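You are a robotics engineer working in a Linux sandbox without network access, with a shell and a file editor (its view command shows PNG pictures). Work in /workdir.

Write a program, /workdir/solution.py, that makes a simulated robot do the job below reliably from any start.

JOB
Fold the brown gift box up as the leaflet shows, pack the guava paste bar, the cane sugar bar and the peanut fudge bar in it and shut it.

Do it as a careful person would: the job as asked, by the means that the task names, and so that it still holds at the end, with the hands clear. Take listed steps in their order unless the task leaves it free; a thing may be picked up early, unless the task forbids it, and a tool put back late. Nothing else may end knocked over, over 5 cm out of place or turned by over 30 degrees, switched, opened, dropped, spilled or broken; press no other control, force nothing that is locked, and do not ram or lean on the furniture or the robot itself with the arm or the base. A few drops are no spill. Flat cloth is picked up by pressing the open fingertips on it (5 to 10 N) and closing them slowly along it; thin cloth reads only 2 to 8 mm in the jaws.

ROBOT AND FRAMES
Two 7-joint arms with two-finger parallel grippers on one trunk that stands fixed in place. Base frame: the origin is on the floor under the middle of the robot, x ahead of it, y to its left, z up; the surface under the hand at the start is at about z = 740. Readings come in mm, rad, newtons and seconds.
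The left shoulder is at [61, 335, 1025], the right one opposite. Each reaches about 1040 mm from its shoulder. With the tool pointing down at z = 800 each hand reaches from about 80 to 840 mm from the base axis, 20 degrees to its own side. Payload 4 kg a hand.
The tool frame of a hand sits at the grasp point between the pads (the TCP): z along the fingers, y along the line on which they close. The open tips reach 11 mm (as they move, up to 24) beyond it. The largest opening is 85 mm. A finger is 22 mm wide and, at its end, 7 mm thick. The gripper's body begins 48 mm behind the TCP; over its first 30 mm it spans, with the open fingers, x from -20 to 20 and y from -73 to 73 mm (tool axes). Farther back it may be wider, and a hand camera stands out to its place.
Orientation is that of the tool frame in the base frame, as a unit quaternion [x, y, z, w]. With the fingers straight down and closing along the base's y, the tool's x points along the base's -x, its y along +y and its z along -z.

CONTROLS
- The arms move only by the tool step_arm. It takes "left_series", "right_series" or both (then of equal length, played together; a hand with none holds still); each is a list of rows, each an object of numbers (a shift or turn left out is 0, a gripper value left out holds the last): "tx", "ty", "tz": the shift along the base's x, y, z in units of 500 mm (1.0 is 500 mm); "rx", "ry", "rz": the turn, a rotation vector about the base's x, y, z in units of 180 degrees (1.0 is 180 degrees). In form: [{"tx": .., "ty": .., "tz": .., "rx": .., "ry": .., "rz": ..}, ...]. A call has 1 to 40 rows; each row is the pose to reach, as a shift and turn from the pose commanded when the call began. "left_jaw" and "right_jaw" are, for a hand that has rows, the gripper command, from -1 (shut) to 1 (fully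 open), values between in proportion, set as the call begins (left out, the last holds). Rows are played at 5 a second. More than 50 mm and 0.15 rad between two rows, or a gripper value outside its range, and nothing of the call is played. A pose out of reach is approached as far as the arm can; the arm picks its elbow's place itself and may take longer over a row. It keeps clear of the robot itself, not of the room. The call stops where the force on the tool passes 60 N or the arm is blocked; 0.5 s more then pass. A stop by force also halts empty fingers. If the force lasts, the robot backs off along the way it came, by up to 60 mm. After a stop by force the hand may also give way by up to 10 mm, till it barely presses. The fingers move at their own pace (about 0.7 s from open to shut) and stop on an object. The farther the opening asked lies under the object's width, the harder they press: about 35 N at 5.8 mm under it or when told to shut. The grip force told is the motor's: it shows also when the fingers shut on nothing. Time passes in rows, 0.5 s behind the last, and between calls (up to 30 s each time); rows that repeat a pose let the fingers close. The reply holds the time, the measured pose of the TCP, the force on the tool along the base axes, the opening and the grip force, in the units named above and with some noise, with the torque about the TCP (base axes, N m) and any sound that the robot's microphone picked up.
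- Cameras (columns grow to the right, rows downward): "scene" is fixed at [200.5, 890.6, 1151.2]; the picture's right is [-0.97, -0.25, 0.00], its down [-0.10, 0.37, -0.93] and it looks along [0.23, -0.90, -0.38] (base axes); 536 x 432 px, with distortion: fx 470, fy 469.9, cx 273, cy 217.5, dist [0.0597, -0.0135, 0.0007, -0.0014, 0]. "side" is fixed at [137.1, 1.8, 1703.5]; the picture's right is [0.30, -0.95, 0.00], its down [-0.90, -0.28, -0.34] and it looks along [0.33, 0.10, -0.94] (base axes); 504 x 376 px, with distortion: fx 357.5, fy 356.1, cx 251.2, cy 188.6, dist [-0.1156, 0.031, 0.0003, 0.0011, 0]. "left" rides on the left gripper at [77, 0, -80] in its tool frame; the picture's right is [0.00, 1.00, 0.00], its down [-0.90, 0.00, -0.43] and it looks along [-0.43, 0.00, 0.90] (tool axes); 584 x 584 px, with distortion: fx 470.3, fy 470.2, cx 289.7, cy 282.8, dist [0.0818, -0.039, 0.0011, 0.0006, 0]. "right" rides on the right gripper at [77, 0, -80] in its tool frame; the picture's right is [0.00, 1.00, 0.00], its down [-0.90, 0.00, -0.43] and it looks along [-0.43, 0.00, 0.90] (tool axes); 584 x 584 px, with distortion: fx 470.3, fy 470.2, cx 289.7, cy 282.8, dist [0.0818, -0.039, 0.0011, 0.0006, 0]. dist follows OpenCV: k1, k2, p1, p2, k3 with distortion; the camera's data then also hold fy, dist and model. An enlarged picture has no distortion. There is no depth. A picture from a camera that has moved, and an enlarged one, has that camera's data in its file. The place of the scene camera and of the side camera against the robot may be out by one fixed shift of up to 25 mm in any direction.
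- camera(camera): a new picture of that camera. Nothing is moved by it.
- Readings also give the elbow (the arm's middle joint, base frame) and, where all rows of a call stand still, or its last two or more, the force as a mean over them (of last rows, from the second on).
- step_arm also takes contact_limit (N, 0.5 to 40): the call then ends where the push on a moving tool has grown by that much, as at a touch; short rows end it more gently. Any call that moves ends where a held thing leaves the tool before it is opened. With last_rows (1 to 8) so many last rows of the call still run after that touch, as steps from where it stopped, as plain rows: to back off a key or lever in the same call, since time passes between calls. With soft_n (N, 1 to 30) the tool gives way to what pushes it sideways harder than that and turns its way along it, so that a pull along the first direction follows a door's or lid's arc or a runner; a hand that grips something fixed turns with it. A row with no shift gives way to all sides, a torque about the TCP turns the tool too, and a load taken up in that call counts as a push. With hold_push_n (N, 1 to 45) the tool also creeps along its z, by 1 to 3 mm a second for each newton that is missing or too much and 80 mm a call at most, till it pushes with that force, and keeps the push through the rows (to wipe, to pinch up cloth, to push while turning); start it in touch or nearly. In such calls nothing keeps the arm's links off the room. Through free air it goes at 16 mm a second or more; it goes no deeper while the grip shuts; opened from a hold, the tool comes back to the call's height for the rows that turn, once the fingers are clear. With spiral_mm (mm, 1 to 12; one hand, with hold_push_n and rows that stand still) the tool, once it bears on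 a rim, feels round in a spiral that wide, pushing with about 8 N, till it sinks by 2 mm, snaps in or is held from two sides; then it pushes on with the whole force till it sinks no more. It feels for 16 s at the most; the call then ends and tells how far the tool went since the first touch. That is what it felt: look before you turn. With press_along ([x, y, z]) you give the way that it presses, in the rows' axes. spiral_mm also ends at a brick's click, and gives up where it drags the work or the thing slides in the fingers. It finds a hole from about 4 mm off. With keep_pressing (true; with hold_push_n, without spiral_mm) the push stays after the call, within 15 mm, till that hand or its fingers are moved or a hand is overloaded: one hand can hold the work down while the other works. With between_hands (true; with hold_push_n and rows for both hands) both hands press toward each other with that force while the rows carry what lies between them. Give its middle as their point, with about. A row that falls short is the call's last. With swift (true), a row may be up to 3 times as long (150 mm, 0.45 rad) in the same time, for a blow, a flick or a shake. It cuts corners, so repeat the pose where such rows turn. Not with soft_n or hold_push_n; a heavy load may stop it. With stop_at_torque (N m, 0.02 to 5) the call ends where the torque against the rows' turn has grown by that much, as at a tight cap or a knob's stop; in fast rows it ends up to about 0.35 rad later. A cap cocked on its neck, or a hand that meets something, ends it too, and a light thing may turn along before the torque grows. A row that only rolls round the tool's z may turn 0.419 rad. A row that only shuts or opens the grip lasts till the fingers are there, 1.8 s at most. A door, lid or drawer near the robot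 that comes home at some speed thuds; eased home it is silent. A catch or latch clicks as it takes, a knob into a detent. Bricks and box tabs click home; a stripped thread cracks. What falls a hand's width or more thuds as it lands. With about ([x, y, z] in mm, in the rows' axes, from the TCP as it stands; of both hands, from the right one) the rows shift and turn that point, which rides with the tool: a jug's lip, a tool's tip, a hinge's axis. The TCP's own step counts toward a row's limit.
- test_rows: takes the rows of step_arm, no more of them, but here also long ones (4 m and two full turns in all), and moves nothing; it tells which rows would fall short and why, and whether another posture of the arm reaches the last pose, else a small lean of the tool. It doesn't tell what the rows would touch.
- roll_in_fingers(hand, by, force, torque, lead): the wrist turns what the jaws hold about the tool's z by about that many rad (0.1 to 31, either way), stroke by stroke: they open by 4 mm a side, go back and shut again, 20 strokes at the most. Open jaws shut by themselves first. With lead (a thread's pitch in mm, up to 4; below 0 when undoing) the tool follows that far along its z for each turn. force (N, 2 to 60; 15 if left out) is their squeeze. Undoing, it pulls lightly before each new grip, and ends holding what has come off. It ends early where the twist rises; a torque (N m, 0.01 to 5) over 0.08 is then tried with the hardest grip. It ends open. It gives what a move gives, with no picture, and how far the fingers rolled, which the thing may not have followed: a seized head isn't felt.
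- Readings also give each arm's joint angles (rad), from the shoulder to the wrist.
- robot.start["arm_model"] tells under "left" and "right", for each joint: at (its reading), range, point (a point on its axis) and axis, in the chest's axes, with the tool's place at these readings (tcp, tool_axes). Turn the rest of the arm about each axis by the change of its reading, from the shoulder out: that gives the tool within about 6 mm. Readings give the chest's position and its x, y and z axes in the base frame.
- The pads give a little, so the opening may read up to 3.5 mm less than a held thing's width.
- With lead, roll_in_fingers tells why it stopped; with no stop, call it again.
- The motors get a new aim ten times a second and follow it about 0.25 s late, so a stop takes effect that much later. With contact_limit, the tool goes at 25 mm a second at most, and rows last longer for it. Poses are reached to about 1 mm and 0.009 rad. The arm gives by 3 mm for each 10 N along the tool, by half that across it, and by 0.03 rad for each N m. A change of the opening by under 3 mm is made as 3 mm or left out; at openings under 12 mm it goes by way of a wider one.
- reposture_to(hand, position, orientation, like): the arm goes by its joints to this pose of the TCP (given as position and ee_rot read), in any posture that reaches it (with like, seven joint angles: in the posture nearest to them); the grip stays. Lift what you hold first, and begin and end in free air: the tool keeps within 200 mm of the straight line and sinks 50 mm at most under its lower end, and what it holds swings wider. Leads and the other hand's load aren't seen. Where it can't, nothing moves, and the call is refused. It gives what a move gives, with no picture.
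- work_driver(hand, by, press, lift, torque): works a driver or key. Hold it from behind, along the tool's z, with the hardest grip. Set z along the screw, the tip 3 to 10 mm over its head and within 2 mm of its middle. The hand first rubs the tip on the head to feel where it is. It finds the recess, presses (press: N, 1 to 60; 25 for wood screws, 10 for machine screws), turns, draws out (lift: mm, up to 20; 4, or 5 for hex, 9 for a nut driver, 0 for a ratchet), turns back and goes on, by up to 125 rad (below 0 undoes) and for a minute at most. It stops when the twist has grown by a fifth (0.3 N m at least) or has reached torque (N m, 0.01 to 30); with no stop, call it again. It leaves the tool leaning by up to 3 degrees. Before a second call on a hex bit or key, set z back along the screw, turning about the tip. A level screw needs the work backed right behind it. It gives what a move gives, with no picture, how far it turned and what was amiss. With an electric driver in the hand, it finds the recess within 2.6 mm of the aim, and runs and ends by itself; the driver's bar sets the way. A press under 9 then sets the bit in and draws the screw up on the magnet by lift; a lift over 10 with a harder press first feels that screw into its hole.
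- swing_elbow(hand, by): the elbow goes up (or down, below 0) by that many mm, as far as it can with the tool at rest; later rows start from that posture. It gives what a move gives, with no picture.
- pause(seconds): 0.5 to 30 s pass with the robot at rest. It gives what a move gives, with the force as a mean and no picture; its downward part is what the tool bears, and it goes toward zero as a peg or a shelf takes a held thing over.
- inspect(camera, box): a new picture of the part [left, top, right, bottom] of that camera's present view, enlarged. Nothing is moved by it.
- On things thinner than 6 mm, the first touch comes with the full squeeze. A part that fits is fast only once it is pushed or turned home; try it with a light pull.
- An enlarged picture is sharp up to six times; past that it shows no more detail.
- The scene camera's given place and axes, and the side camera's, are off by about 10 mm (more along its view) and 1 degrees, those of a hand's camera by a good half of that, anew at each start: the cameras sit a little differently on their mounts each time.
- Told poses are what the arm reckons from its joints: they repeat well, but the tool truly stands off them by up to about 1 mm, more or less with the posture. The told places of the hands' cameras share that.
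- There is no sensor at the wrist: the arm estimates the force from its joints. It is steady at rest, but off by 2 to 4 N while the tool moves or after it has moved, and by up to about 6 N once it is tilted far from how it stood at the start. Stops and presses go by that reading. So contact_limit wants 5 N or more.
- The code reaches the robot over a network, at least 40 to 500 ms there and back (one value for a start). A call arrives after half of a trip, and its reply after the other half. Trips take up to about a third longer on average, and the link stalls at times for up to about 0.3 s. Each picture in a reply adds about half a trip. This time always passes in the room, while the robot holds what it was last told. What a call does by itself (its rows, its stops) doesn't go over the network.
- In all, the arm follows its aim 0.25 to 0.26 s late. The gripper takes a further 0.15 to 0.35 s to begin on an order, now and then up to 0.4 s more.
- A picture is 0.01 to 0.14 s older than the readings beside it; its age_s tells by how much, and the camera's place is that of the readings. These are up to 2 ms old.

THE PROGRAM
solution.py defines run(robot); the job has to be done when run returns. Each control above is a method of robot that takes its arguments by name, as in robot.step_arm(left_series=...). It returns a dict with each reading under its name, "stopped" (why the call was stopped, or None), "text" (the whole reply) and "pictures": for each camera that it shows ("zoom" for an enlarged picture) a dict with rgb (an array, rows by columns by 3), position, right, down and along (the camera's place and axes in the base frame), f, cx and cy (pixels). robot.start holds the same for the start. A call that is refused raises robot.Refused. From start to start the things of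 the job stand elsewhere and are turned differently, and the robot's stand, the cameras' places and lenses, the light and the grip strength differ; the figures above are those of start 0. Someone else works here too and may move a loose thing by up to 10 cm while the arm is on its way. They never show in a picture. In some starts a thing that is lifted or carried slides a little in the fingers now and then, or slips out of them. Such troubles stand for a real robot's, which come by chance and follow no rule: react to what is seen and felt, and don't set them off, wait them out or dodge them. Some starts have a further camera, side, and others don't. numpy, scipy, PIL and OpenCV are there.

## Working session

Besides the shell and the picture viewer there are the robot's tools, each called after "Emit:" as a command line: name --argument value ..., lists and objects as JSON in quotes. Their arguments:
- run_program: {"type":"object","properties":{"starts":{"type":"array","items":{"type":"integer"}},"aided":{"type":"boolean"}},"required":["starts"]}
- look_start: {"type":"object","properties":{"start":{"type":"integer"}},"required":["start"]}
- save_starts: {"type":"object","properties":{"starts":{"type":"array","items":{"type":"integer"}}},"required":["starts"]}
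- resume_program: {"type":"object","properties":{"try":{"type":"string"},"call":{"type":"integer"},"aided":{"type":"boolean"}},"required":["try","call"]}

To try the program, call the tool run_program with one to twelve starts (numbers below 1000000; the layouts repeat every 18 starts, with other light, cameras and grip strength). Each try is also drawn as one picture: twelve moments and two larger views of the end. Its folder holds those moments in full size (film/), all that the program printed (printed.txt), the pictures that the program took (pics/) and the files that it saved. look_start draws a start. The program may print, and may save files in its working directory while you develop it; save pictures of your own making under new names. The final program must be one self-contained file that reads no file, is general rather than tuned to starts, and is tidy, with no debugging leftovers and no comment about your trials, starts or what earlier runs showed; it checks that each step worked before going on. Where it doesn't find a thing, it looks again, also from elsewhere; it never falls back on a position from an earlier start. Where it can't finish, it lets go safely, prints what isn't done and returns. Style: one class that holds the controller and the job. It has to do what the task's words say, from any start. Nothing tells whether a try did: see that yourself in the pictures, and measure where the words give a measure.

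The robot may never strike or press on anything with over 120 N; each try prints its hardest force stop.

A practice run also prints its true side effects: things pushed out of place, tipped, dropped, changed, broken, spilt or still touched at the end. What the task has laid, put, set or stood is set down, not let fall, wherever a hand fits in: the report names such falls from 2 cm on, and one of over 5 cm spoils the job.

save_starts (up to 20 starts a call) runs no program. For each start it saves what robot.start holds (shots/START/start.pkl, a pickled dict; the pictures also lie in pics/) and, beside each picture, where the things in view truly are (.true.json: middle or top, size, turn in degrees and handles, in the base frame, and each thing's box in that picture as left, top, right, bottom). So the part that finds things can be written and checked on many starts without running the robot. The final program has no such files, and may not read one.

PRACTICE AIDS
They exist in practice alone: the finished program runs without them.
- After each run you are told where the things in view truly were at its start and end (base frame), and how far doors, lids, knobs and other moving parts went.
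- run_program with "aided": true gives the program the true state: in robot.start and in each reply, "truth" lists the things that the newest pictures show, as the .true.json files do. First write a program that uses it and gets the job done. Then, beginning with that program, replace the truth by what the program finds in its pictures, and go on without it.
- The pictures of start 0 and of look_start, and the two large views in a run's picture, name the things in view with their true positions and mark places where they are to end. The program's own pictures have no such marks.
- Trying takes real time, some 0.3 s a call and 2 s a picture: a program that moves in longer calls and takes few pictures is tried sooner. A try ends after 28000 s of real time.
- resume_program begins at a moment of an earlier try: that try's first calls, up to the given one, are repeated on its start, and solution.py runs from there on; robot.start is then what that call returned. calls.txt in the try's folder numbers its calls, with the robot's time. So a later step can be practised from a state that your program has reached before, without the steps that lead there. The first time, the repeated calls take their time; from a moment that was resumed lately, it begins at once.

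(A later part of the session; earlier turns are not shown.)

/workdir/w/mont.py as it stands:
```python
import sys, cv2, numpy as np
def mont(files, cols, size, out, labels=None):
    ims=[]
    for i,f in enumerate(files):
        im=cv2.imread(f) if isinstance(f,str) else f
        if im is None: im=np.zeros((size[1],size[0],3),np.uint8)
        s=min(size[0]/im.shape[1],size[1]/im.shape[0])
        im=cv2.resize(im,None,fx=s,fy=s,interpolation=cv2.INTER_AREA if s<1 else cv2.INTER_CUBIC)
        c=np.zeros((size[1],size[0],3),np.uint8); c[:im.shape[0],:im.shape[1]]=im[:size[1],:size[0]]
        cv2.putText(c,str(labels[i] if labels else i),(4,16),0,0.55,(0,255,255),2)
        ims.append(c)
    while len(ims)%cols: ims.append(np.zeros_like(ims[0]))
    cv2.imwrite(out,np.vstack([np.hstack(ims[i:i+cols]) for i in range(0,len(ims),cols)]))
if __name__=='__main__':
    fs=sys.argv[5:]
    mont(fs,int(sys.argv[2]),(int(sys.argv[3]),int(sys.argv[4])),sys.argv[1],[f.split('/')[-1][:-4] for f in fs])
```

View /workdir/w/a.png

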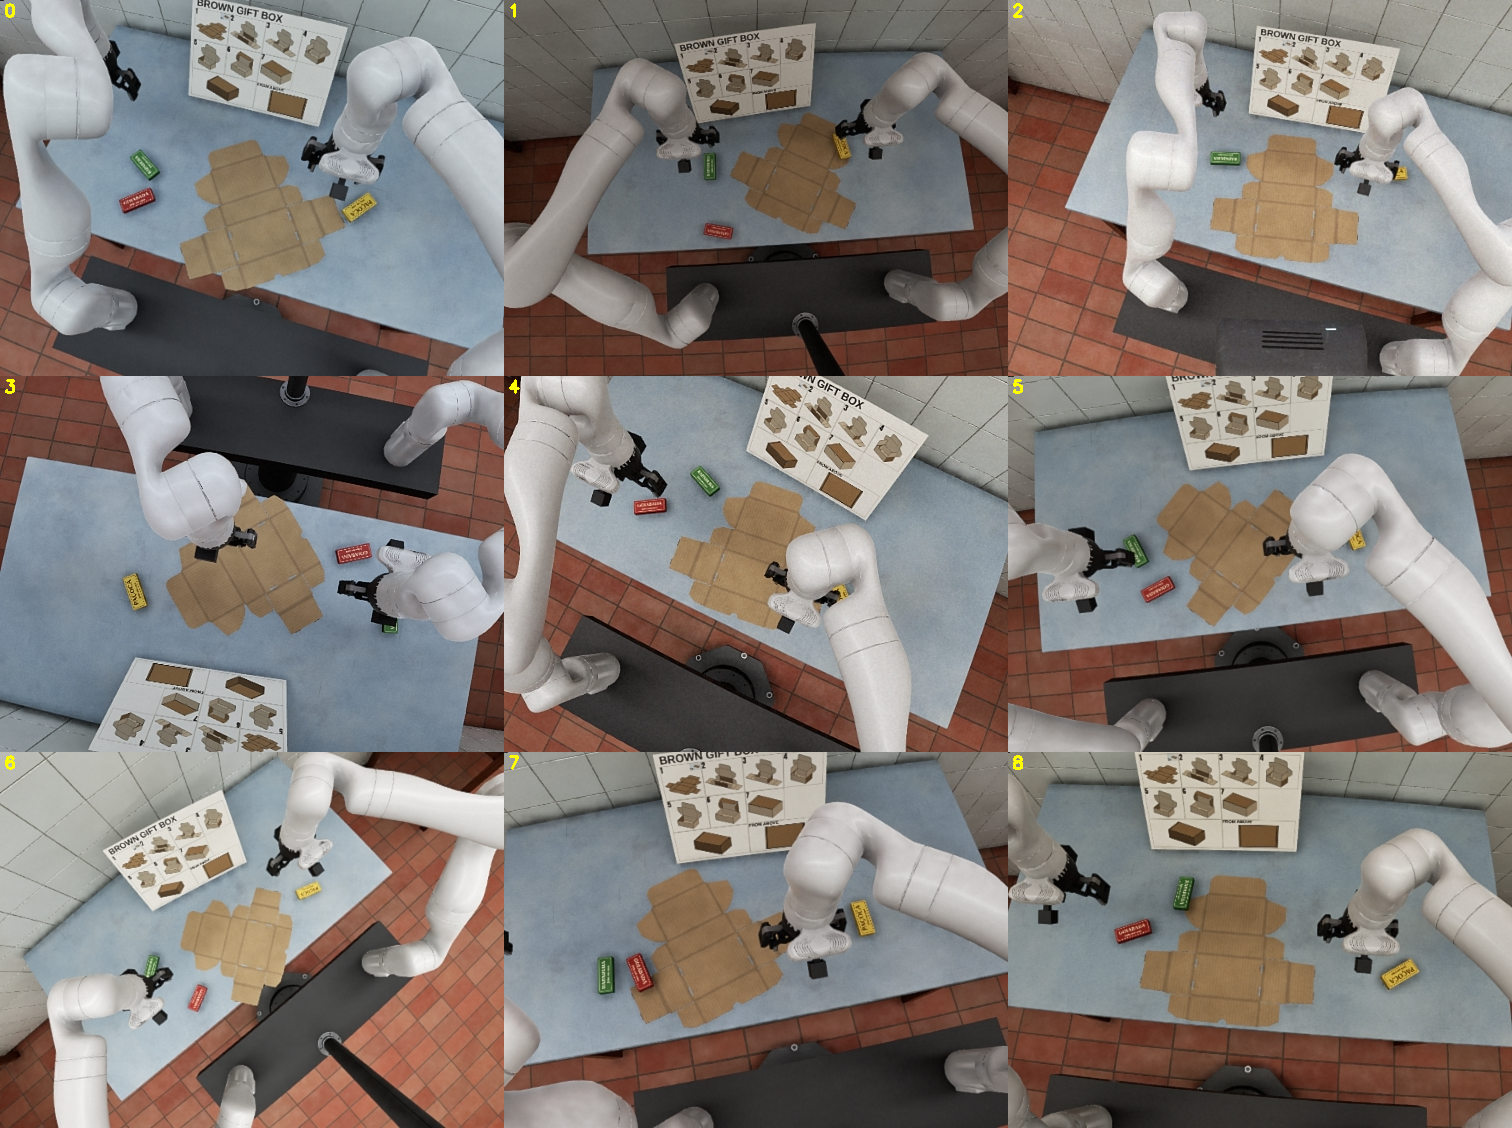

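View /workdir/w/b.png

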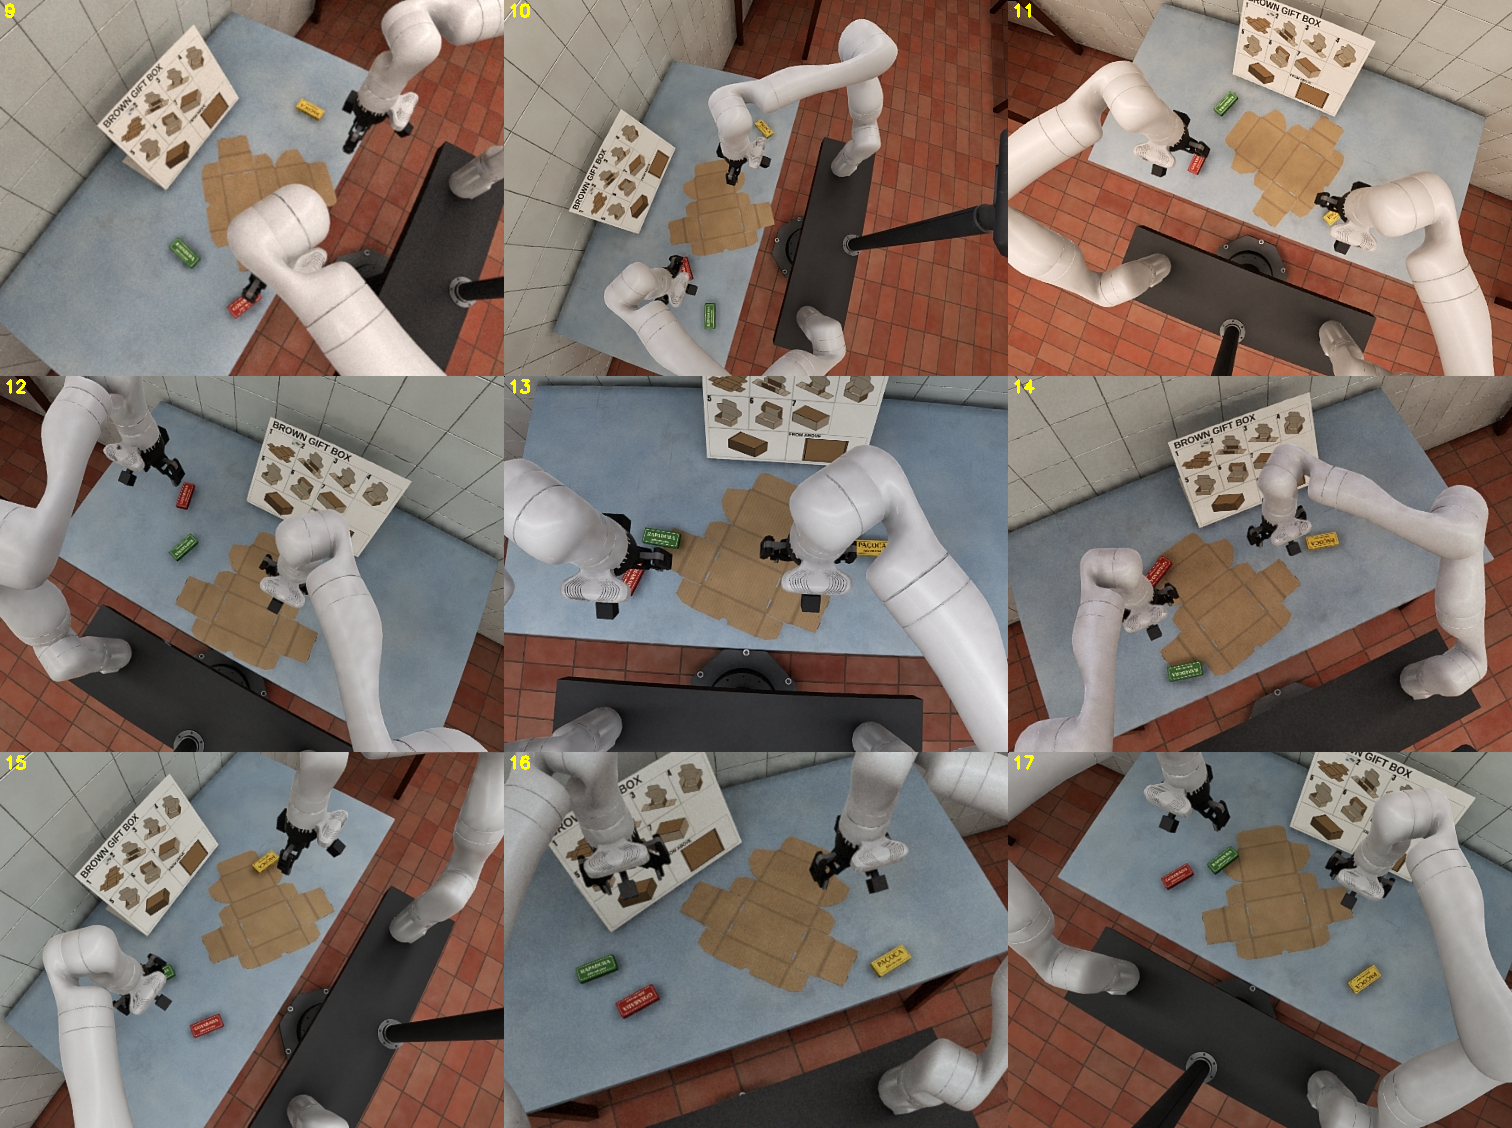

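View /workdir/w/c.png

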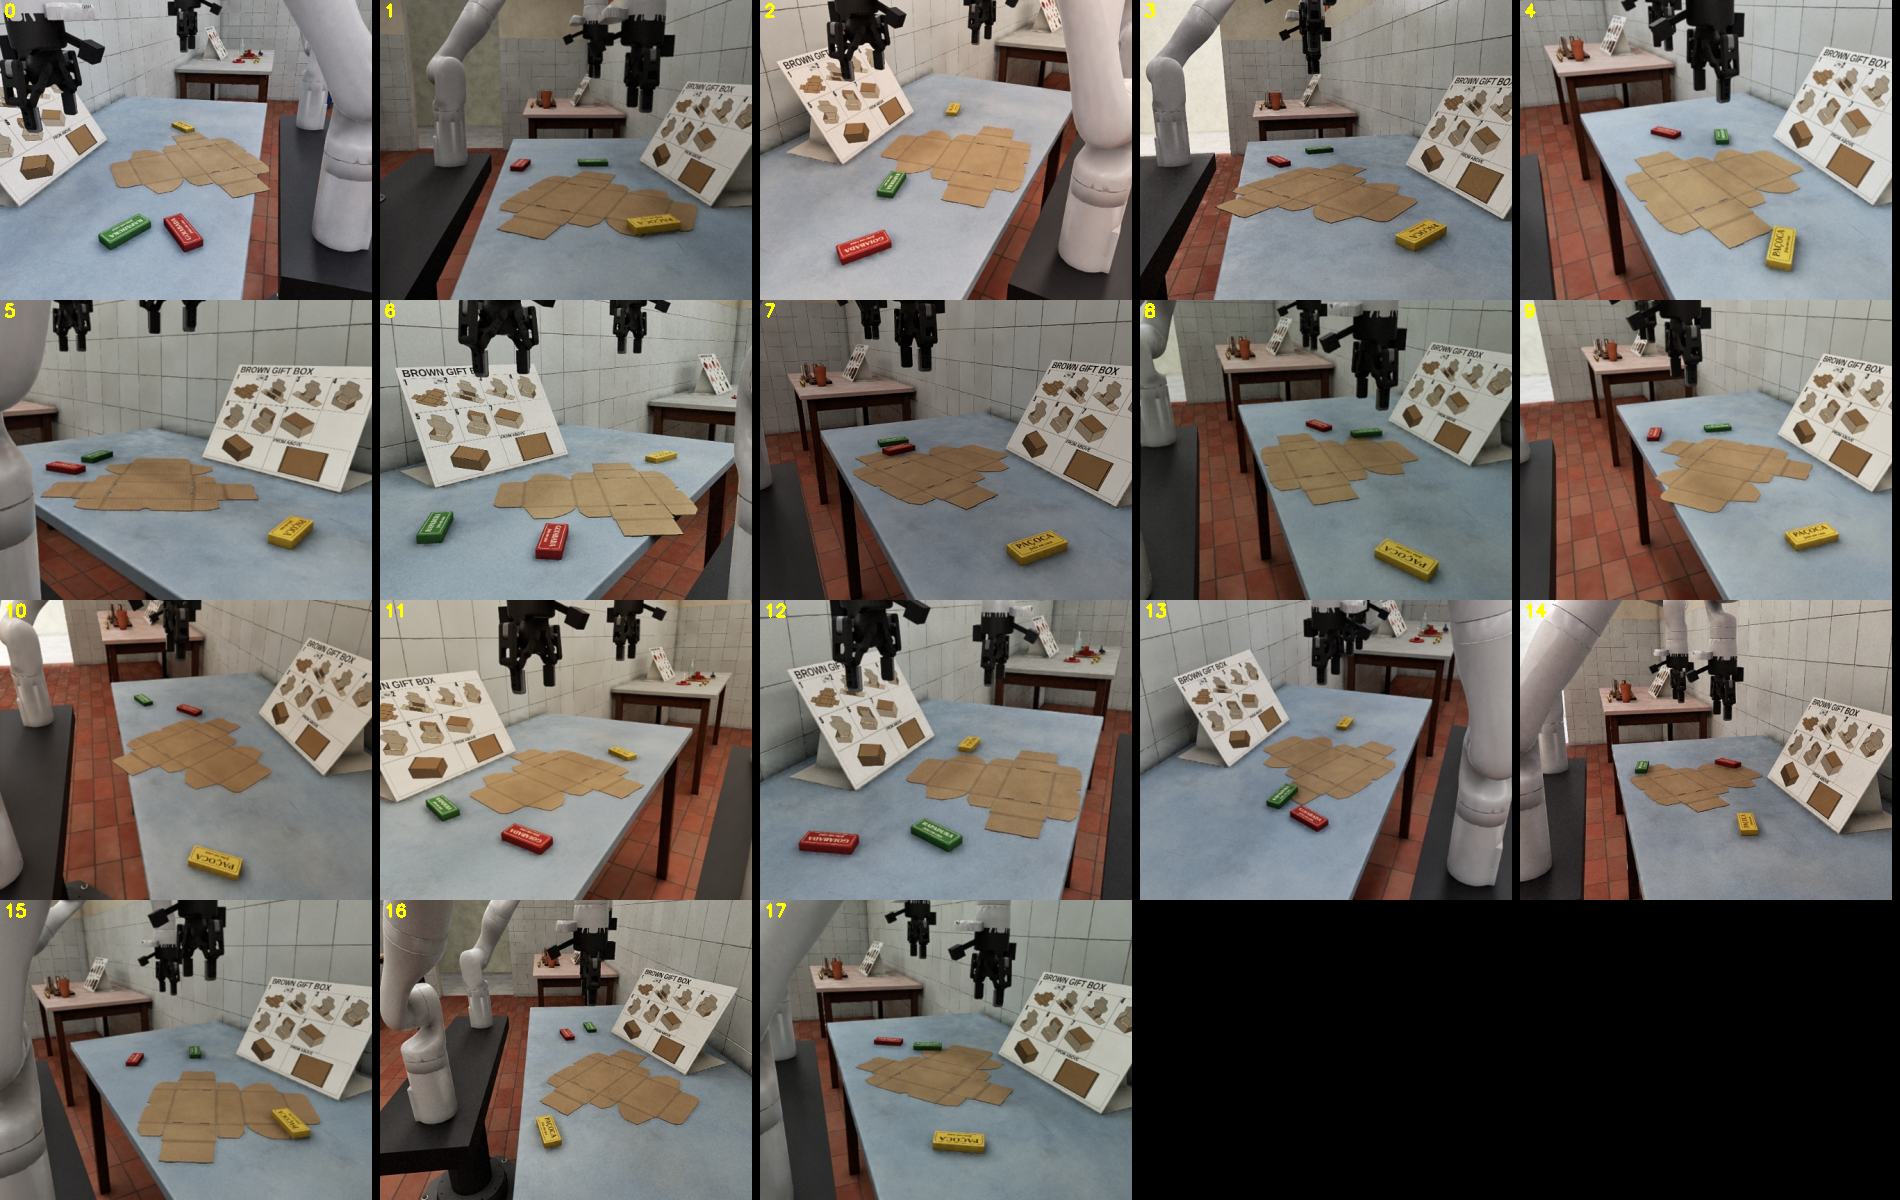

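```bash
cd /workdir; python3 -c "import mujoco; print(mujoco.__version__)"; cat > solution.py <<'E'
import numpy as np, cv2
def run(robot):
    print([a for a in dir(robot) if not a.startswith('_')])
    r=robot.inspect(camera='side',box=[130,0,300,105])
    print(r['text'])
    r=robot.inspect(camera='side',box=[135,0,220,55])
    r=robot.inspect(camera='side',box=[210,0,295,55])
    r=robot.inspect(camera='side',box=[135,30,220,85])
    r=robot.inspect(camera='side',box=[135,50,295,105])
    r=robot.inspect(camera='side',box=[130,110,320,290])
    print({k:v for k,v in r['pictures']['zoom'].items() if k!='rgb'})
    r=robot.step_arm(left_series=[{'tx':-0.05},{'tx':-0.1}])
    print(r['text']); print(r.keys(), r['pictures'].keys()); print(r['truth'])
E
```

```text
3.10.0
```

Emit:
run_program --starts '[8]' --aided true

```text
start 8: the program ran to its end; ended at 2 s after 7 calls; force stops 0; side effects: none; picture: runs/002_start8/film.png
truly, at the start (base frame, mm): brown gift box middle [449.0, 46.0, 741.0], turned -91.0 degrees; guava paste bar middle [551.0, 311.0, 748.0], turned -66.0 degrees; brown gift box inside top [453.0, 46.0, 742.0], turned -91.0 degrees; cane sugar bar middle [671.0, 189.0, 750.0], turned 176.0 degrees; peanut fudge bar middle [488.0, -398.0, 748.0], turned 123.0 degrees; brown gift box right inner wall middle [447.0, -146.0, 741.0], turned to -0.0 degrees (shut 90.0, open 0.0); brown gift box right wall top middle [447.0, -112.0, 741.0], turned to -0.0 degrees (shut 90.0, open 0.0); brown gift box right outer wall middle [447.0, -77.0, 741.0], turned to -0.0 degrees (shut 90.0, open 0.0); brown gift box right back ear middle [534.0, -69.0, 741.0], turned to 0.0 degrees (shut 90.0, open 0.0); brown gift box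 left inner wall middle [451.0, 237.0, 741.0], turned to 0.0 degrees (shut 90.0, open 0.0); brown gift box right lid wing middle [624.0, -63.0, 741.0], turned to 0.0 degrees (shut 90.0, open 0.0); brown gift box left wall top middle [451.0, 203.0, 741.0], turned to 0.0 degrees (shut 90.0, open 0.0); brown gift box right front ear middle [361.0, -67.0, 741.0], turned to -0.0 degrees (shut 90.0, open 0.0); brown gift box left back ear middle [537.0, 158.0, 741.0], turned to 0.0 degrees (shut 90.0, open 0.0); brown gift box left outer wall middle [451.0, 169.0, 741.0], turned to 0.0 degrees (shut 90.0, open 0.0); brown gift box left lid wing middle [626.0, 150.0, 741.0], turned to -0.0 degrees (shut 90.0, open 0.0)
truly, at the end (base frame, mm): brown gift box middle [449.0, 46.0, 741.0], turned -91.0 degrees; guava paste bar middle [551.0, 311.0, 748.0], turned -66.0 degrees; brown gift box inside top [453.0, 46.0, 742.0], turned -91.0 degrees; cane sugar bar middle [671.0, 189.0, 750.0], turned 176.0 degrees; peanut fudge bar middle [488.0, -398.0, 748.0], turned 123.0 degrees; brown gift box right inner wall middle [447.0, -146.0, 741.0], turned to -0.0 degrees (shut 90.0, open 0.0); brown gift box right wall top middle [447.0, -112.0, 741.0], turned to -0.0 degrees (shut 90.0, open 0.0); brown gift box right outer wall middle [447.0, -77.0, 741.0], turned to -0.0 degrees (shut 90.0, open 0.0); brown gift box right back ear middle [534.0, -69.0, 741.0], turned to 0.0 degrees (shut 90.0, open 0.0); brown gift box left inner wall middle [451.0, 237.0, 741.0], turned to 0.0 degrees (shut 90.0, open 0.0); brown gift box left wall top middle [451.0, 203.0, 741.0], turned to 0.0 degrees (shut 90.0, open 0.0); brown gift box right lid wing middle [624.0, -63.0, 741.0], turned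 to 0.0 degrees (shut 90.0, open 0.0); brown gift box right front ear middle [361.0, -67.0, 741.0], turned to -0.0 degrees (shut 90.0, open 0.0); brown gift box left outer wall middle [451.0, 169.0, 741.0], turned to 0.0 degrees (shut 90.0, open 0.0); brown gift box left back ear middle [537.0, 158.0, 741.0], turned to 0.0 degrees (shut 90.0, open 0.0); brown gift box left front ear middle [364.0, 160.0, 741.0], turned to -0.0 degrees (shut 90.0, open 0.0)
truly, parts that move: brown gift box right inner wall turns from 90 (shut) to 0 (open) degrees: -0 at the start, -0 to -0 on the way, -0 at the end; brown gift box right wall top turns from 90 (shut) to 0 (open) degrees: -0 at the start, -0 to -0 on the way, -0 at the end; brown gift box right outer wall turns from 90 (shut) to 0 (open) degrees: -0 at the start, -0 to -0 on the way, -0 at the end; brown gift box right back ear turns from 90 (shut) to 0 (open) degrees: 0 at the start, 0 to 0 on the way, 0 at the end; brown gift box left inner wall turns from 90 (shut) to 0 (open) degrees: 0 at the start, 0 to 0 on the way, 0 at the end; brown gift box right lid wing turns from 90 (shut) to 0 (open) degrees: 0 at the start, 0 to 0 on the way, 0 at the end; brown gift box left wall top turns from 90 (shut) to 0 (open) degrees: 0 at the start, 0 to 0 on the way, 0 at the end; brown gift box right front ear turns from 90 (shut) to 0 (open) degrees: -0 at the start, -0 to -0 on the way, -0 at the end
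t fudge bar', 'centre': [488.0, -398.0, 748.0], 'size': [95.0, 40.0, 17.0], 'yaw': 123.0, 'tilt': 0, 'foot_top_z': [740.0, 757.0]}, {'name': 'brown gift box right inner wall', 'centre': [447.0, -146.0, 741.0], 'handles': [[446.0, -169.0, 741.0]], 'moves': 'turns', 'axis': [-1.0, 0.01, 0.0], 'pivot': [447.0, -114.0, 741.0], 'now': -0.0, 'shut_open': [90.0, 0.0]}, {'name': 'brown gift box right wall top', 'centre': [447.0, -112.0, 741.0], 'moves': 'turns', 'axis': [-1.0, 0.01, 0.0], 'pivot': [447.0, -109.0, 741.0], 'now': -0.0, 'shut_open': [90.0, 0.0]}, {'name': 'brown gift box right outer wall', 'centre': [447.0, -77.0, 741.0], 'moves': 'turns', 'axis': [-1.0, 0.01, 0.0], 'pivot': [448.0, -45.0, 741.0], 'now': -0.0, 'shut_open': [90.0, 0.0]}, {'name': 'brown gift box right back ear', 'centre': [534.0, -69.0, 741.0], 'handles': [[530.0, -88.0, 741.0]], 'moves': 'turns', 'axis': [-1.0, 0.01, 0.0], 'pivot': [536.0, -44.0, 741.0], 'now': 0.0, 'shut_open': [90.0, 0.0]}, {'name': 'brown gift box left inner wall', 'centre': [451.0, 237.0, 741.0], 'handles': [[452.0, 261.0, 741.0]], 'moves': 'turns', 'axis': [1.0, -0.01, 0.0], 'pivot': [451.0, 205.0, 741.0], 'now': 0.0, 'shut_open': [90.0, 0.0]}, {'name': 'brown gift box left wall top', 'centre': [451.0, 203.0, 741.0], 'moves': 'turns', 'axis': [1.0, -0.01, 0.0], 'pivot': [451.0, 200.0, 741.0], 'now': 0.0, 'shut_open': [90.0, 0.0]}, {'name': 'brown gift box right lid wing', 'centre': [624.0, -63.0, 741.0], 'handles': [[634.0, -87.0, 741.0]], 'moves': 'turns', 'axis': [-1.0, 0.01, 0.0], 'pivot': [622.0, -39.0, 741.0], 'now': 0.0, 'shut_open': [90.0, 0.0]}, {'name': 'brown gift box right front ear', 'centre': [361.0, -67.0, 741.0], 'handles': [[365.0, -86.0, 741.0]], 'moves': 'turns', 'axis': [-1.0, 0.01, 0.0], 'pivot': [359.0, -42.0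, 741.0], 'now': -0.0, 'shut_open': [90.0, 0.0]}, {'name': 'brown gift box left outer wall', 'centre': [451.0, 169.0, 741.0], 'moves': 'turns', 'axis': [1.0, -0.01, 0.0], 'pivot': [450.0, 136.0, 741.0], 'now': 0.0, 'shut_open': [90.0, 0.0]}, {'name': 'brown gift box left back ear', 'centre': [537.0, 158.0, 741.0], 'handles': [[533.0, 177.0, 741.0]], 'moves': 'turns', 'axis': [1.0, -0.01, 0.0], 'pivot': [539.0, 133.0, 741.0], 'now': 0.0, 'shut_open': [90.0, 0.0]}, {'name': 'brown gift box left front ear', 'centre': [364.0, 160.0, 741.0], 'handles': [[368.0, 179.0, 741.0]], 'moves': 'turns', 'axis': [1.0, -0.01, 0.0], 'pivot': [362.0, 135.0, 741.0], 'now': -0.0, 'shut_open': [90.0, 0.0]}]
```

```bash
cd /workdir; ls -R runs/002_start8; cut -c1-1500 runs/002_start8/printed.txt; cat runs/002_start8/calls.txt; cd runs/002_start8/pics; python3 ../../../w/mont.py ../../../w/a.png 3 640 480 *zoom*.png
```

```text
runs/002_start8:
calls.txt
film
film.png
pics
printed.txt
solution.py

runs/002_start8/film:
00_0s.png
01_0s.png
02_0s.png
03_0s.png
04_0s.png
05_0s.png
06_2s.png
07_2s.png
08_2s.png
09_2s.png
10_2s.png
11_2s.png

runs/002_start8/pics:
000_left.json
000_left.png
000_right.json
000_right.png
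000_scene.json
000_scene.png
000_side.json
000_side.png
001_zoom.json
001_zoom.png
002_zoom.json
002_zoom.png
003_zoom.json
003_zoom.png
004_zoom.json
004_zoom.png
005_zoom.json
005_zoom.png
006_zoom.json
006_zoom.png
['Refused', 'start']
2.86 times; it has an f, cx and cy of its own
{'position': array([ 238.4,  -66.5, 1747.8]), 'right': array([ 0.0741, -0.9972,  0.    ]), 'down': array([-0.9517, -0.0707, -0.2988]), 'along': array([ 0.298 ,  0.0221, -0.9543]), 'f': 793.2, 'cx': 307.2, 'cy': 163.9, 'age_s': 0.117}
time: 2.0
left_position: [480.4, 334.4, 1008.9]
left_ee_rot: [0.0, 1.0, 0.0, 0.002]
left_wrist_force: [0.7, -2.0, -1.2]
left_moment: [0.32, 0.14, -0.14]
left_opening: 85.1
left_gripper_force: 0.1
left_joint angles: [0.614, 0.372, 0.878, 1.646, -0.3, 1.26, -2.819]
left_elbow: [192.9, 245.0, 1414.7]
right_position: [496.7, -220.4, 973.3]
right_ee_rot: [0.0, 1.0, 0.0, 0.0]
right_wrist_force: [-0.6, 0.0, -0.1]
right_moment: [-0.07, -0.03, 0.07]
right_opening: 85.1
right_gripper_force: 0.1
right_joint angles: [-0.304, 0.545, -0.86, 1.574, 0.429, 1.223, 2.508]
right_elbow: [261.9, -400.9, 1387.0]
left joints allow a turn about the tool's z of: [6.283, -1.047]
chest position: [0.1, -0.1, 1024.8]
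chest axes: [[1.0, 0.0, 0.0], [0.0, 1.0, 0.0], [0.0, 0.0, 1.0]]
dict_keys(['stopped', 'text', 'time', 'left_position', 'left_ee_rot', 'left_wrist_force', 'left_moment', 'left_opening', 'left_gripper_force', 'left_joint angles', 'left_elbow', 'right_position', 'right_ee_rot', 'right_wrist_force', 'right_moment', 'right_opening', 'right_gripper_force', 'right_joint angles', 'right_elbow', "left joints allow a turn about the tool's z of", 'chest position', 'chest axes', 'truth', 'pictures']) dict_keys([])
[{'name': 'brown gift box', 'centre': [449.0, 46.0, 741.0], 'size': [181.0, 112.0, 2.0], 'yaw': -91.0, 'tilt': 0, 'foot_top_z': [740.0, 742.0]}, {'name': 'guava paste bar', 'centre': [551.0, 311.0, 748.0], 'size': [95.0, 40.0, 17.0], 'yaw': -66.0, 'tilt': 0, 'foot_top_z': [740.0, 757.0]}, {'name': 'brown gift box inside', 'top': [453.0, 46.0, 742.0], 'size': [142.0, 86.0], 'yaw': -91.0}, {'name': 'cane sugar bar', 'centre': [671.0, 189.0, 750.0], 'size': [95.0, 40.0, 17.0], 'yaw': 176.0, 'tilt': 4, 'foot_top_z': [740.0, 760.0]}, {'name': 'peanut fudge bar', 'centre': [488.0, -398.0, 748.0], 'size': [95.0, 40.0, 17.0], 'yaw': 123.0, 'tilt': 0, 'foot_top_z': [740.0, 757.0]}, {'name': 'brown gift box right inner wall', 'centre': [447.0, -146.0, 741.0], 'handles': [[446.0, -169.0, 741.0]], 'moves': 'turns', 'axis': [-1.0, 0.01, 0.0], 'pivot': [447.0, -114.0, 741.0], 'now': -0.0, 'shut_open': [90.0, 0.0]}, {'name': 'brown gift box right wall top', 'centre': [447.0, -112.0, 741.0], 'moves': 'turns', 'axis': [-1.0, 0.01, 0.0], 'pivot': [447.0, -109.0, 741.0], 'now': -0.0, 'shut_open': [90.0, 0.0]}, {'name': 'brown gift box right outer wall', 'centre': [447.0, -77.0, 741.0], 'moves': 'turns', 'axis': [-1.0, 0.01, 0.0], 'pivot': [448.0, -45.0, 741.0], 'now': -0.0, 'shut_open': [90.0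, 0.0]}, {'name': 'brown gift box right back ear', 'centre': [534.0, -69.0, 741.0], 'handles': [[530.0, -88.0, 741.0]], 'moves': 'turns', 'axis': [-1.0, 0.01, 0.0], 'pivot': [536.0, -44.0, 741.0], 'now': 0.
1 0.1 s inspect
2 0.3 s inspect
3 0.5 s inspect
4 0.6 s inspect
5 0.8 s inspect
6 0.9 s inspect
7 2.0 s step_arm
```

View /workdir/w/a.png

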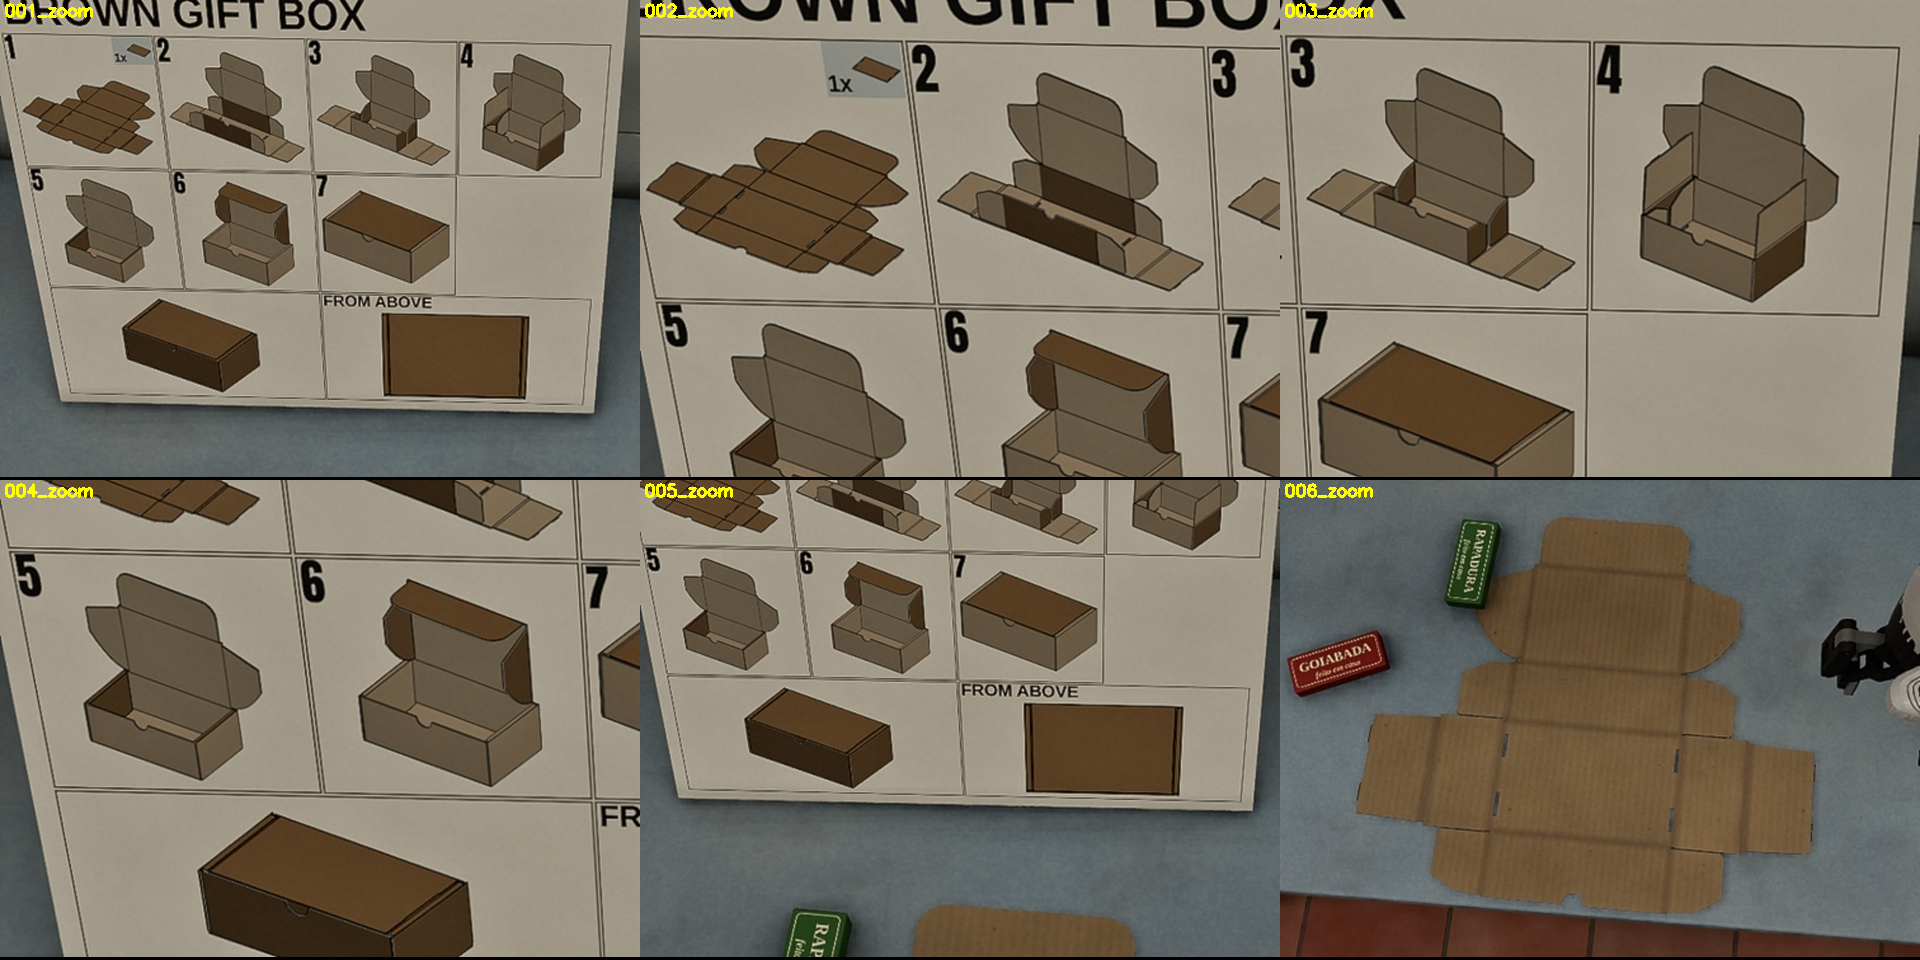

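```bash
cd /workdir; cat > w/base.py <<'E'
import numpy as np, cv2
from scipy.spatial.transform import Rotation as Rot
HANDS=('left','right')
def unit(v):
    v=np.asarray(v,float); return v/np.linalg.norm(v)
def frame(z,x):
    z=unit(z); x=unit(np.asarray(x,float)-np.dot(x,z)*z)
    return np.column_stack([x,np.cross(z,x),z])
def rot(axis,deg):
    return Rot.from_rotvec(unit(axis)*np.radians(deg)).as_matrix()
def down(yaw=0):
    return rot([0,0,1],yaw)@np.diag([-1.,1,-1])
def V(*a): return np.array(a,float)
class Base:
    def __init__(s,robot):
        s.robot=robot; s.r=robot.start; s.n=0; s.T={}
        s.cmd={h:s.pose(h) for h in HANDS}
        s.note(robot.start)
    def note(s,r):
        for t in r.get('truth') or []: s.T[t['name'].replace('brown gift box ','')]=dict(t,at=s.n)
    def call(s,name,**k):
        r=getattr(s.robot,name)(**k); s.n+=1
        if 'left_position' in r: s.r=r
        s.note(r); return r
    def pose(s,h):
        return np.array(s.r[h+'_position'],float),Rot.from_quat(s.r[h+'_ee_rot']).as_matrix()
    def force(s,h): return np.array(s.r[h+'_wrist_force'])
    def sync(s,h): s.cmd[h]=s.pose(h)
    def move(s,left=None,right=None,mm=45,rad=0.14,jaws={},hold=0,**opt):
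        ways={h:([w] if isinstance(w,tuple) else w) for h,w in (('left',left),('right',right)) if w is not None}
        n=max(len(w) for w in ways.values()); rows={h:[] for h in ways}; cur=dict(s.cmd)
        for i in range(n):
            goal={h:w[min(i,len(w)-1)] for h,w in ways.items()}
            goal={h:(np.asarray(g[0],float),cur[h][1] if g[1] is None else g[1]) for h,g in goal.items()}
            turn={h:Rot.from_matrix(goal[h][1]@cur[h][1].T).as_rotvec() for h in ways}
            k=int(np.ceil(max(1e-6,*[max(np.linalg.norm(goal[h][0]-cur[h][0])/mm,np.linalg.norm(turn[h])/rad) for h in ways])))
            for h in ways:
                for j in range(1,k+1):
                    rows[h].append((cur[h][0]+(goal[h][0]-cur[h][0])*j/k,Rot.from_rotvec(turn[h]*j/k).as_matrix()@cur[h][1]))
                cur[h]=goal[h]
        for h in ways: rows[h]+=[rows[h][-1]]*hold
        total=len(next(iter(rows.values())))
        for a in range(0,total,40):
            k=dict(opt)
            for h in ways:
                p0,R0=s.cmd[h]
                k[h+'_series']=[dict(zip(('tx','ty','tz','rx','ry','rz'),map(float,np.r_[(p-p0)/500,Rot.from_matrix(R@R0.T).as_rotvec()/np.pi]))) for p,R in rows[h][a:a+40]]
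                if h in jaws: k[h+'_jaw']=float(np.clip(jaws[h]/42.5-1,-1,1))
            r=s.call('step_arm',**k)
            if r['stopped']:
                print('STOP',s.n,r['stopped'])
                for h in ways: s.sync(h)
                return r
            for h in ways: s.cmd[h]=rows[h][a:a+40][-1]
        return r
    def go(s,h,p,R=None,jaw=None,**k):
        return s.move(**{h:(p,R)},jaws={} if jaw is None else {h:jaw},**k)
    def path(s,h,w,jaw=None,**k):
        return s.move(**{h:w},jaws={} if jaw is None else {h:jaw},**k)
    def by(s,h,d,**k): return s.go(h,s.cmd[h][0]+np.asarray(d,float),None,**k)
    def jaw(s,h,mm): return s.go(h,*s.cmd[h],jaw=mm)
    def cam(s,c): return s.call('camera',camera=c)['pictures'][c]
    def zoom(s,c,box): return s.call('inspect',camera=c,box=[int(v) for v in box])['pictures']['zoom']
    def show(s,tag,hands=HANDS,parts=None):
        t=f'[{s.n}] {tag}:'
        for h in hands: t+=f" {h[0].upper()} p={s.r[h+'_position']} e={np.round(s.pose(h)[0]-s.cmd[h][0],1).tolist()} f={s.r[h+'_wrist_force']} o={s.r[h+'_opening']}"
        b=s.T.get('brown gift box')
        if b: t+=f" | box {b['centre']} {b['yaw']} t{b['tilt']}"
        for n,v in s.T.items():
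            if 'now' in v and v['at']==s.n and (abs(v['now'])>0.5 if parts is None else any(p in n for p in parts)): t+=' %s=%g'%(''.join(w[0] for w in n.split()) if n!='lid' else n,v['now'])
        extra=[l for l in s.r['text'].split('\n') if not l.startswith(('left','right','chest','time'))]
        print(t,*extra)
E
cat > w/mk.sh <<'E'
#!/bin/bash
cd /workdir; cat w/base.py "$@" > solution.py; python3 -m py_compile solution.py
E
chmod +x w/mk.sh
cat > w/e1.py <<'E'
def run(robot):
    s=Base(robot)
    # camera straight down over parts of the blank
    R=rot([0,1,0],25.5)@down()
    def over(h,x,y,z): 
        return (V(x,y,z)-R@V(77,0,-80),R)
    s.go('left',V(450,450,1000))
    for x,y,z in [(520,46,1150),(450,-100,960),(370,46,960),(660,0,960),(540,-60,900),(450,-45,880)]:
        s.go('right',*over('right',x,y,z),hold=1); s.show('over'); s.cam('right')
    # gripper portraits
    s.go('right',V(450,-250,1000),down())
    s.go('left',V(450,100,900),down())
    Rr=rot([1,0,0],60)@rot([0,0,1],90)@down()
    s.go('right',V(450,-150,930),rot([0,0,1],90)@down()); s.go('right',V(450,-150,930),rot([1,0,0],64.5)@rot([0,0,1],90)@down(),hold=1); s.show('portrait')
    s.cam('right'); s.jaw('left',0); s.show('shut'); s.cam('right')
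    s.go('left',V(450,100,900),down(90),hold=1); s.show('t'); s.cam('right'); s.jaw('left',85); s.cam('right')
    s.jaw('left',30); s.show('30'); s.cam('right')
    s.jaw('left',0); s.cam('right')
    p=s.r['left_position']
    s.zoom('right',[190,230,390,430])
    s.cam('scene')
E
w/mk.sh w/e1.py
```

```text
(no output)
```

Emit:
run_program --starts '[8]'

```text
start 8: the program ran to its end; ended at 37 s after 30 calls; force stops 0; side effects: none; picture: runs/003_start8/film.png
truly, at the start (base frame, mm): brown gift box middle [449.0, 46.0, 741.0], turned -91.0 degrees; guava paste bar middle [551.0, 311.0, 748.0], turned -66.0 degrees; brown gift box inside top [453.0, 46.0, 742.0], turned -91.0 degrees; cane sugar bar middle [671.0, 189.0, 750.0], turned 176.0 degrees; peanut fudge bar middle [488.0, -398.0, 748.0], turned 123.0 degrees; brown gift box right inner wall middle [447.0, -146.0, 741.0], turned to -0.0 degrees (shut 90.0, open 0.0); brown gift box right wall top middle [447.0, -112.0, 741.0], turned to -0.0 degrees (shut 90.0, open 0.0); brown gift box right outer wall middle [447.0, -77.0, 741.0], turned to -0.0 degrees (shut 90.0, open 0.0); brown gift box right back ear middle [534.0, -69.0, 741.0], turned to 0.0 degrees (shut 90.0, open 0.0); brown gift box left inner wall middle [451.0, 237.0, 741.0], turned to 0.0 degrees (shut 90.0, open 0.0); brown gift box right lid wing middle [624.0, -63.0, 741.0], turned to 0.0 degrees (shut 90.0, open 0.0); brown gift box left wall top middle [451.0, 203.0, 741.0], turned to 0.0 degrees (shut 90.0, open 0.0); brown gift box right front ear middle [361.0, -67.0, 741.0], turned to -0.0 degrees (shut 90.0, open 0.0); brown gift box left back ear middle [537.0, 158.0, 741.0], turned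 to 0.0 degrees (shut 90.0, open 0.0); brown gift box left outer wall middle [451.0, 169.0, 741.0], turned to 0.0 degrees (shut 90.0, open 0.0); brown gift box left lid wing middle [626.0, 150.0, 741.0], turned to -0.0 degrees (shut 90.0, open 0.0)
truly, at the end (base frame, mm): brown gift box middle [449.0, 46.0, 741.0], turned -91.0 degrees; guava paste bar middle [551.0, 311.0, 748.0], turned -66.0 degrees; brown gift box inside top [453.0, 46.0, 742.0], turned -91.0 degrees; cane sugar bar middle [671.0, 189.0, 750.0], turned 176.0 degrees; peanut fudge bar middle [488.0, -398.0, 748.0], turned 123.0 degrees; brown gift box left outer wall middle [451.0, 169.0, 741.0], turned to 0.0 degrees (shut 90.0, open 0.0); brown gift box left wall top middle [451.0, 203.0, 741.0], turned to 0.0 degrees (shut 90.0, open 0.0); brown gift box back wall middle [537.0, 44.0, 741.0], turned to -0.0 degrees (shut 90.0, open 0.0); brown gift box left back ear middle [537.0, 158.0, 741.0], turned to 0.0 degrees (shut 90.0, open 0.0); brown gift box front wall middle [361.0, 47.0, 741.0], turned to 0.0 degrees (shut 90.0, open 0.0); brown gift box left front ear middle [364.0, 160.0, 741.0], turned to -0.0 degrees (shut 90.0, open 0.0); brown gift box right inner wall middle [447.0, -146.0, 741.0], turned to -0.0 degrees (shut 90.0, open 0.0); brown gift box right wall top middle [447.0, -112.0, 741.0], turned to -0.0 degrees (shut 90.0, open 0.0); brown gift box left inner wall middle [451.0, 237.0, 741.0], turned to 0.0 degrees (shut 90.0, open 0.0); brown gift box right outer wall middle [447.0, -77.0, 741.0], turned to -0.0 degrees (shut 90.0, open 0.0); brown gift box right front ear middle [361.0, -67.0, 741.0], turned to -0.0 degrees (shut 90.0, open 0.0)
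truly, parts that move: brown gift box right inner wall turns from 90 (shut) to 0 (open) degrees: -0 at the start, -0 to -0 on the way, -0 at the end; brown gift box right wall top turns from 90 (shut) to 0 (open) degrees: -0 at the start, -0 to -0 on the way, -0 at the end; brown gift box right outer wall turns from 90 (shut) to 0 (open) degrees: -0 at the start, -0 to -0 on the way, -0 at the end; brown gift box right back ear turns from 90 (shut) to 0 (open) degrees: 0 at the start, 0 to 0 on the way, 0 at the end; brown gift box left inner wall turns from 90 (shut) to 0 (open) degrees: 0 at the start, 0 to 0 on the way, 0 at the end; brown gift box right lid wing turns from 90 (shut) to 0 (open) degrees: 0 at the start, 0 to 0 on the way, 0 at the end; brown gift box left wall top turns from 90 (shut) to 0 (open) degrees: 0 at the start, 0 to 0 on the way, 0 at the end; brown gift box right front ear turns from 90 (shut) to 0 (open) degrees: -0 at the start, -0 to -0 on the way, -0 at the end
[2] over: L p=[450.1, 449.9, 999.8] e=[0.1, -0.1, -0.2] f=[0.3, -2.5, 0.5] o=85.1 R p=[540.0, -19.6, 1026.6] e=[-15.1, -65.6, -18.0] f=[0.4, -1.8, 0.3] o=85.1
[4] over: L p=[450.1, 449.9, 999.8] e=[0.1, -0.1, -0.2] f=[-0.1, -1.8, -0.1] o=85.1 R p=[470.1, -165.7, 837.1] e=[-15.0, -65.7, -17.5] f=[0.1, -2.4, -0.9] o=85.1
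[6] over: L p=[450.0, 450.0, 999.8] e=[0.0, 0.0, -0.2] f=[0.2, -1.5, -0.3] o=85.1 R p=[389.2, -19.7, 836.4] e=[-15.9, -65.7, -18.2] f=[1.2, -3.7, -0.9] o=85.1
[8] over: L p=[450.1, 449.6, 999.9] e=[0.1, -0.4, -0.1] f=[0.3, -1.6, -0.2] o=85.1 R p=[634.6, -58.7, 836.8] e=[-60.5, -58.7, -17.8] f=[0.6, -2.6, -0.2] o=85.1
[10] over: L p=[450.1, 449.6, 999.8] e=[0.1, -0.4, -0.2] f=[0.1, -2.1, -0.5] o=85.1 R p=[514.7, -118.9, 777.0] e=[-60.4, -58.9, -17.6] f=[1.3, -2.3, -2.0] o=85.1
[12] over: L p=[450.1, 449.7, 999.7] e=[0.1, -0.3, -0.3] f=[-0.2, -1.8, -0.2] o=85.1 R p=[424.2, -103.8, 756.6] e=[-60.9, -58.8, -18.0] f=[0.5, -1.2, 0.1] o=85.1
[17] portrait: L p=[450.2, 100.8, 899.7] e=[0.2, 0.8, -0.3] f=[1.2, -1.7, 0.4] o=85.1 R p=[387.9, -208.1, 912.2] e=[-62.1, -58.1, -17.8] f=[-0.7, -1.7, 0.2] o=85.1
[19] shut: L p=[449.6, 99.5, 900.0] e=[-0.4, -0.5, 0.0] f=[1.5, -2.1, 0.7] o=0.0 R p=[387.9, -208.1, 912.4] e=[-62.1, -58.1, -17.6] f=[-0.6, -1.8, 0.4] o=85.1
[21] t: L p=[450.6, 100.3, 899.9] e=[0.6, 0.3, -0.1] f=[0.7, -1.0, 0.2] o=0.0 R p=[387.9, -208.1, 912.5] e=[-62.1, -58.1, -17.5] f=[-0.9, -1.4, 0.1] o=85.1
[25] 30: L p=[450.4, 100.0, 900.0] e=[0.4, 0.0, 0.0] f=[0.7, -1.1, 0.0] o=30.1 R p=[387.9, -208.1, 912.4] e=[-62.1, -58.1, -17.6] f=[-1.0, -1.4, 0.1] o=85.1
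```

```bash
cd /workdir; cd runs/003_start8/pics; ls *.png; python3 ../../../w/mont.py ../../../w/a.png 4 480 480 $(ls *.png | grep -v ^000)
```

```text
000_left.png
000_right.png
000_scene.png
000_side.png
003_right.png
006_right.png
008_right.png
010_right.png
013_right.png
015_right.png
022_right.png
024_right.png
026_right.png
029_right.png
031_right.png
033_right.png
034_zoom.png
035_scene.png
```

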